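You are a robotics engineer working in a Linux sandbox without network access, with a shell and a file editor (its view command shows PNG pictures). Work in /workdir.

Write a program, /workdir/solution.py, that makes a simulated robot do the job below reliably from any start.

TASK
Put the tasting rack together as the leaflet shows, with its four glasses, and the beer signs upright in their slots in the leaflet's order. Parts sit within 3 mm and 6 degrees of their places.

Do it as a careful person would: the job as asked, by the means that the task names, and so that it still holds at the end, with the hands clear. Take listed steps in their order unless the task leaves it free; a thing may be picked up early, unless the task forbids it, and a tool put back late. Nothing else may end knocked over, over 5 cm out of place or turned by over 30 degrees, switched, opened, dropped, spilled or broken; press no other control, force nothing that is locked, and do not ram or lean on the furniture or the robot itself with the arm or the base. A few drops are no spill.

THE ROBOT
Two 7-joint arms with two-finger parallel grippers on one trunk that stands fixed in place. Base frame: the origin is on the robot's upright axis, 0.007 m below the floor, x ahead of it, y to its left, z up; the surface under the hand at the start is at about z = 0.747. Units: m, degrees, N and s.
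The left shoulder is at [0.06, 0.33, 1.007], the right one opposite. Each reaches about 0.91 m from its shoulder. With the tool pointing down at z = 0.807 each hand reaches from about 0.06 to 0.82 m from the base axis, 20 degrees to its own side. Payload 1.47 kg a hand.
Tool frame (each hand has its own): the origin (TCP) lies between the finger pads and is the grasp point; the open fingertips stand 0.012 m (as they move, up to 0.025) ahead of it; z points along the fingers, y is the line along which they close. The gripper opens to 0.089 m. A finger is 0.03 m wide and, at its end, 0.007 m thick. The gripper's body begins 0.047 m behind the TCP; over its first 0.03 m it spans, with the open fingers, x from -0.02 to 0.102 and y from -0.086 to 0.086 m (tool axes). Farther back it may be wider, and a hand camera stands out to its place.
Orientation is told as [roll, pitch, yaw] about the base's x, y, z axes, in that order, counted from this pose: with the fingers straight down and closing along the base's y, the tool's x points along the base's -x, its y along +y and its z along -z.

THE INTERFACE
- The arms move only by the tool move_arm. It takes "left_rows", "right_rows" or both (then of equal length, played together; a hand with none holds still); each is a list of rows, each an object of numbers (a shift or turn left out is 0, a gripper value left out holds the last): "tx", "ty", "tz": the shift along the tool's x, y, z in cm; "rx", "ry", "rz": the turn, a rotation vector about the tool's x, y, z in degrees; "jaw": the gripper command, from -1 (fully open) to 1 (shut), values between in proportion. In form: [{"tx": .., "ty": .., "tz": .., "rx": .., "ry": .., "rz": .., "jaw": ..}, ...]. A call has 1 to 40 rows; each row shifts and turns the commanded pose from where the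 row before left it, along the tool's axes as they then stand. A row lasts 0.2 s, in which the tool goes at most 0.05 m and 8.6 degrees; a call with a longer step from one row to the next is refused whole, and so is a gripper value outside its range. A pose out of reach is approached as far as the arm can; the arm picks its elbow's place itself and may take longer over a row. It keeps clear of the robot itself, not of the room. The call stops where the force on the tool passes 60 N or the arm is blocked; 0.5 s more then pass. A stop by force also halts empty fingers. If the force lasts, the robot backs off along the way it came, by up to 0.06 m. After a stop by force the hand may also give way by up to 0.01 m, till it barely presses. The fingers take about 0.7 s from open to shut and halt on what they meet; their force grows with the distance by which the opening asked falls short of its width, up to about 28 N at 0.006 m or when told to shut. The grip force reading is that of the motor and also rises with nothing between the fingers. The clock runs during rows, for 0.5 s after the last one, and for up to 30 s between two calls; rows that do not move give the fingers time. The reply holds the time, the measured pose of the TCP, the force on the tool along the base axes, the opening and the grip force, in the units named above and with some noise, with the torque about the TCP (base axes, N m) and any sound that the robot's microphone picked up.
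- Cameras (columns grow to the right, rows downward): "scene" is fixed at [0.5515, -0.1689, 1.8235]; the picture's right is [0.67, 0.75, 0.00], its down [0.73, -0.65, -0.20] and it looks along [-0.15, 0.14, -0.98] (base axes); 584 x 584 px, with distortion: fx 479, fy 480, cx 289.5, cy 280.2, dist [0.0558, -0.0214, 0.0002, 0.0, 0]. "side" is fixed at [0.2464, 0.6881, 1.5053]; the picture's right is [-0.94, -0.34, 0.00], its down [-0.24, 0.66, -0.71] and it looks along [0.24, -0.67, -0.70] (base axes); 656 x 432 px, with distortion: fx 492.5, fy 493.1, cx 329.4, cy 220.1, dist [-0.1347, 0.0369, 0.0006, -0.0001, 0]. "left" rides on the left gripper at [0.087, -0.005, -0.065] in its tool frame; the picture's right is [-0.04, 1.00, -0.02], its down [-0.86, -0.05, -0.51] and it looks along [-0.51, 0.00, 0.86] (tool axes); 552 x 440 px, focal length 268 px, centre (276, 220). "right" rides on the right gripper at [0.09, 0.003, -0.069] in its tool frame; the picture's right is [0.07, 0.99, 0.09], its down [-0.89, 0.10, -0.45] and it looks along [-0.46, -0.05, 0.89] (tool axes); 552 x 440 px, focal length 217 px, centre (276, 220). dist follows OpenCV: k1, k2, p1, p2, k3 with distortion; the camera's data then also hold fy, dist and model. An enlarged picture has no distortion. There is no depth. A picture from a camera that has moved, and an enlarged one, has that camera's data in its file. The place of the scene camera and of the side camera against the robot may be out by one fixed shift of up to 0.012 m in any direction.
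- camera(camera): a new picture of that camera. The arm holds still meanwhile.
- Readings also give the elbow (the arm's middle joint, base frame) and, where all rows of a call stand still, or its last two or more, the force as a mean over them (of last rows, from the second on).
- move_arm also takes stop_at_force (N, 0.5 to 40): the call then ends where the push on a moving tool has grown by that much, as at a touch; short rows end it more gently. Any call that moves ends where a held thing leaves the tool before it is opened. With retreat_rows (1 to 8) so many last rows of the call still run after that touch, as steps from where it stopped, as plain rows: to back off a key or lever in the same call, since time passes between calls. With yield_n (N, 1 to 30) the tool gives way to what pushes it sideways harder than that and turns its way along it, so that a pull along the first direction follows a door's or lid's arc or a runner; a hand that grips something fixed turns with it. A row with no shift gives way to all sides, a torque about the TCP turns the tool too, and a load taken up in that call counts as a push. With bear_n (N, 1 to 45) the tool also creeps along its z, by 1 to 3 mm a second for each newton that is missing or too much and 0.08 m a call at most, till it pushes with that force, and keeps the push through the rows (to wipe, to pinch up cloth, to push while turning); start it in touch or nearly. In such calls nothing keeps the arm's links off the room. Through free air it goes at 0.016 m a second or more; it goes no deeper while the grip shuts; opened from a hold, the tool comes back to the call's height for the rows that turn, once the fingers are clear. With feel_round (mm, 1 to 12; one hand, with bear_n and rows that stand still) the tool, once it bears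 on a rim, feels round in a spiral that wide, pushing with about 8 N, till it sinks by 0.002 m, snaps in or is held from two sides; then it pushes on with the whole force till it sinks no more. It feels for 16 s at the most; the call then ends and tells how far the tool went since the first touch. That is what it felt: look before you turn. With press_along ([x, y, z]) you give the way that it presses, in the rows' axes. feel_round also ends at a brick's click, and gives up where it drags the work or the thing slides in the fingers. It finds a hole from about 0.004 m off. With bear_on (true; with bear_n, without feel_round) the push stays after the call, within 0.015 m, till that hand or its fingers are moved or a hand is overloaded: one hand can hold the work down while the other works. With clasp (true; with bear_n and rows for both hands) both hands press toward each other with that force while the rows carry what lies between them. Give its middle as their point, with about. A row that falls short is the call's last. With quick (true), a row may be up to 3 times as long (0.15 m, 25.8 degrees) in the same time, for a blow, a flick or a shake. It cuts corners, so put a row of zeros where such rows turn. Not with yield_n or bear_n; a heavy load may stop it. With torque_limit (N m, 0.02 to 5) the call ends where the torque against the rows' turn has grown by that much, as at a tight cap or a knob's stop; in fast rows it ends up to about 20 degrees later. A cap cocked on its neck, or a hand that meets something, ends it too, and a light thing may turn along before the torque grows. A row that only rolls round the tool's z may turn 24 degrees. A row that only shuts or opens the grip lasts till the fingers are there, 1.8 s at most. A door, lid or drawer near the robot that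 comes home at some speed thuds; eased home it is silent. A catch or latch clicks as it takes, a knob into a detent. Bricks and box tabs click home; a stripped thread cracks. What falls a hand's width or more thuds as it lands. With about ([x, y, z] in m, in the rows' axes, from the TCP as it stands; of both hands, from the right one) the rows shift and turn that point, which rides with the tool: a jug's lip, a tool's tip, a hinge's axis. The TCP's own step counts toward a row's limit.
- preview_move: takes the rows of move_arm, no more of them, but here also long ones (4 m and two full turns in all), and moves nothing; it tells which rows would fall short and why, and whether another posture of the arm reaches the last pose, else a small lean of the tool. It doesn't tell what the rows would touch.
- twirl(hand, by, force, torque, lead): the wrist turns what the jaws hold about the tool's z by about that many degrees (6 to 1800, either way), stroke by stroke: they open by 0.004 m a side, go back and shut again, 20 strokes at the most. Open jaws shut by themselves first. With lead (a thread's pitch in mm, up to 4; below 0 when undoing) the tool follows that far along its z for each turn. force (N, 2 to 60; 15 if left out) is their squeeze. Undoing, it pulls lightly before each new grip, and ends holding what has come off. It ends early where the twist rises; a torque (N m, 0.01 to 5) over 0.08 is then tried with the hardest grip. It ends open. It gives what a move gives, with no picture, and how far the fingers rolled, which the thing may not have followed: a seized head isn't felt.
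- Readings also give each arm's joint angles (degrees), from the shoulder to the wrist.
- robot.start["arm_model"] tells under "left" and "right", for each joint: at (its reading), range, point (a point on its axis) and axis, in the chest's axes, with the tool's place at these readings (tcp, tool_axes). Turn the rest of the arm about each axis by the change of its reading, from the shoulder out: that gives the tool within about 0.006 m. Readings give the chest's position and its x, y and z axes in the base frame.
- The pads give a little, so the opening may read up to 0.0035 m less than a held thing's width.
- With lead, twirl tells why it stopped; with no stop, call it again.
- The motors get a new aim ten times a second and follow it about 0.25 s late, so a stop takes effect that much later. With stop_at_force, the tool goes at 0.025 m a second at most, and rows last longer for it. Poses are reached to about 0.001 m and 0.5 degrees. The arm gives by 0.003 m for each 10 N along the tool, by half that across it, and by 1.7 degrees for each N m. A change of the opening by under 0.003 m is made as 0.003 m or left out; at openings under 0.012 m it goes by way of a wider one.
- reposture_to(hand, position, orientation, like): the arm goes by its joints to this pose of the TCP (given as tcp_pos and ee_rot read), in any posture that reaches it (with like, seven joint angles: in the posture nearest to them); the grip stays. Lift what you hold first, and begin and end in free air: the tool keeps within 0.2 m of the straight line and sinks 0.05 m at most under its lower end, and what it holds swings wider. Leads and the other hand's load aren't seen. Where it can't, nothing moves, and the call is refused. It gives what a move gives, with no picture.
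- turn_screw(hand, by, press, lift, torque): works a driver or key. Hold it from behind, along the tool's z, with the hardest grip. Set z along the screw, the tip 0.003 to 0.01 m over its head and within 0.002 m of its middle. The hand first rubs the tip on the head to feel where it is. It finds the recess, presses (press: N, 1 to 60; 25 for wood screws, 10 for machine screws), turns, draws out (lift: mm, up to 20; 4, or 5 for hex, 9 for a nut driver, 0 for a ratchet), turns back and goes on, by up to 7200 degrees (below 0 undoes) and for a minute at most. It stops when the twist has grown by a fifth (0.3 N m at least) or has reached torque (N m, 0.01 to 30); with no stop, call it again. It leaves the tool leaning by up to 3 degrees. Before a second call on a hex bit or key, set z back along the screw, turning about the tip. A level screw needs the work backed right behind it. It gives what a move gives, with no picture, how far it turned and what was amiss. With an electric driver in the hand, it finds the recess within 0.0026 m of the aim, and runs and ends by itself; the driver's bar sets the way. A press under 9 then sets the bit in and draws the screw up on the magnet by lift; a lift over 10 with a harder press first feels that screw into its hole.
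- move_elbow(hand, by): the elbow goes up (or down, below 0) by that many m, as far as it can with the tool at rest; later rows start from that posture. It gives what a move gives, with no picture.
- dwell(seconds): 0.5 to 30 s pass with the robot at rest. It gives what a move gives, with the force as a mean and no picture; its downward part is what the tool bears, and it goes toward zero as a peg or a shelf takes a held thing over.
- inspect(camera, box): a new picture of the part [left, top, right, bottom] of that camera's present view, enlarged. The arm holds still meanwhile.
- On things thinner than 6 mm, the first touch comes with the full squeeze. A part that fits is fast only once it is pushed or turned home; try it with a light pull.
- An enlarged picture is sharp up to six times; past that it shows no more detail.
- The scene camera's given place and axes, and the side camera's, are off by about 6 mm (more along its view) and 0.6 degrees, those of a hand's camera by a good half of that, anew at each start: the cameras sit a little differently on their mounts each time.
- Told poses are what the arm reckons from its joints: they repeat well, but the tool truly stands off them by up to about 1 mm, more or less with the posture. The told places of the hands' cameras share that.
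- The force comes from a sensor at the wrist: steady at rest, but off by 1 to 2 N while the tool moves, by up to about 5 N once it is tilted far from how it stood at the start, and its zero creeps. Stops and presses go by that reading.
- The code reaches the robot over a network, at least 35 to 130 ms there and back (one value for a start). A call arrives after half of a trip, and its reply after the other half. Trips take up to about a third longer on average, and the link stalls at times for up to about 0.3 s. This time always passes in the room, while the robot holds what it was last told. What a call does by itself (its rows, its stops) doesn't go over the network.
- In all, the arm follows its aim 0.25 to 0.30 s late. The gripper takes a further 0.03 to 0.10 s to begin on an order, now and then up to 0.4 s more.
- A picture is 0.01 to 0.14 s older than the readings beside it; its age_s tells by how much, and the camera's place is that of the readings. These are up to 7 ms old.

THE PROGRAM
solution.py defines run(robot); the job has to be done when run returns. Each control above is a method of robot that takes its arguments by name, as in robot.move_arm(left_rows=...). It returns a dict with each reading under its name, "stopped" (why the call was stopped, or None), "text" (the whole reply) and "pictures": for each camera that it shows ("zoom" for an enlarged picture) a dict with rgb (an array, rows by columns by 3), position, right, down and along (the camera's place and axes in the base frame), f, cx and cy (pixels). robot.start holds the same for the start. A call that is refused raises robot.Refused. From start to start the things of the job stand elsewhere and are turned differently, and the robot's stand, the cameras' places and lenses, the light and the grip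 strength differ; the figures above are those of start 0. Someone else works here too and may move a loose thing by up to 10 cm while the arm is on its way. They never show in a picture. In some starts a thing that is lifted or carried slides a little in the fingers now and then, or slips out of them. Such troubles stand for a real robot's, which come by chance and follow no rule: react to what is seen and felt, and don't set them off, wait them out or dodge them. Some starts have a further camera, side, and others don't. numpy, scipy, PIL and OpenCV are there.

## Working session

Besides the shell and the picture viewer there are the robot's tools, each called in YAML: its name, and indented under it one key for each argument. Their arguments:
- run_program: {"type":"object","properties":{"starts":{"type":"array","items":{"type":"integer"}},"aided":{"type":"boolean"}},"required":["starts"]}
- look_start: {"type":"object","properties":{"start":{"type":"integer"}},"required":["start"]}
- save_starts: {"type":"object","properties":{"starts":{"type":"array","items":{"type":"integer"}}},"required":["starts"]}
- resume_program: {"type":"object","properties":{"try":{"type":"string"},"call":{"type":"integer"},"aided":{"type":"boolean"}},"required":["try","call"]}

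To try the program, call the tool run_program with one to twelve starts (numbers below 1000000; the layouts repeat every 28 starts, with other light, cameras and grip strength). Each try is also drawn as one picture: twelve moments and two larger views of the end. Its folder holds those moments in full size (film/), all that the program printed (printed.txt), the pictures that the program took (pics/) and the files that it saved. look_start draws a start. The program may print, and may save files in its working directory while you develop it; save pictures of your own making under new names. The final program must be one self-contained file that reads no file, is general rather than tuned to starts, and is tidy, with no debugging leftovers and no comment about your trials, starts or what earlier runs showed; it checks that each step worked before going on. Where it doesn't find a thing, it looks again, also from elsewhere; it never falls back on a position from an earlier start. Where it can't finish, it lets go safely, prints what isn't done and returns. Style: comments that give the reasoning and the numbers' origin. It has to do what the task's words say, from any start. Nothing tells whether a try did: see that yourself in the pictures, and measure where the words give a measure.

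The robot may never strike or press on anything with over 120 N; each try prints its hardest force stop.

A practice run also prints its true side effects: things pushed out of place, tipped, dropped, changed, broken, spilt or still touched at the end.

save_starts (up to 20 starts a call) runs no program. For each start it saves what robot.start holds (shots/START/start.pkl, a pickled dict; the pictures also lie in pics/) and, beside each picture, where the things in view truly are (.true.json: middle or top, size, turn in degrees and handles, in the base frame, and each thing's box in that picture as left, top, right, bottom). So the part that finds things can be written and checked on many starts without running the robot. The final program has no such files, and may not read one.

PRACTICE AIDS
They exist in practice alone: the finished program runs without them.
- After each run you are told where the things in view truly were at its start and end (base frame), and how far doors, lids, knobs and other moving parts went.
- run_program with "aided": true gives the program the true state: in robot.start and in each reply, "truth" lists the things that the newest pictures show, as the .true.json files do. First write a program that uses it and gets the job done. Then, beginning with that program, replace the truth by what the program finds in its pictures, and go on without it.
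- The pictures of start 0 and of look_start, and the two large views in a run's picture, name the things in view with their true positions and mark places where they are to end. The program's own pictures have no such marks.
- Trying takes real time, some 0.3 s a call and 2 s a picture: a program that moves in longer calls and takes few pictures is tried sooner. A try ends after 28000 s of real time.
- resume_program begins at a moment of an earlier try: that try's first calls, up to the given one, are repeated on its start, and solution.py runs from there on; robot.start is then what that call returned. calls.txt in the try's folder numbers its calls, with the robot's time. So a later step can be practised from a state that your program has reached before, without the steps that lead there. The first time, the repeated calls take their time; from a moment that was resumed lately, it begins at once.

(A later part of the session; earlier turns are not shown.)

View /workdir/dev/m2.png

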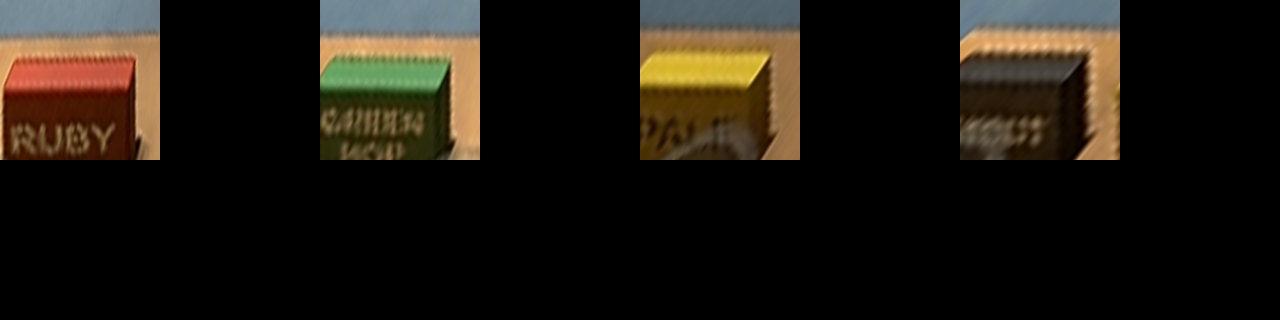

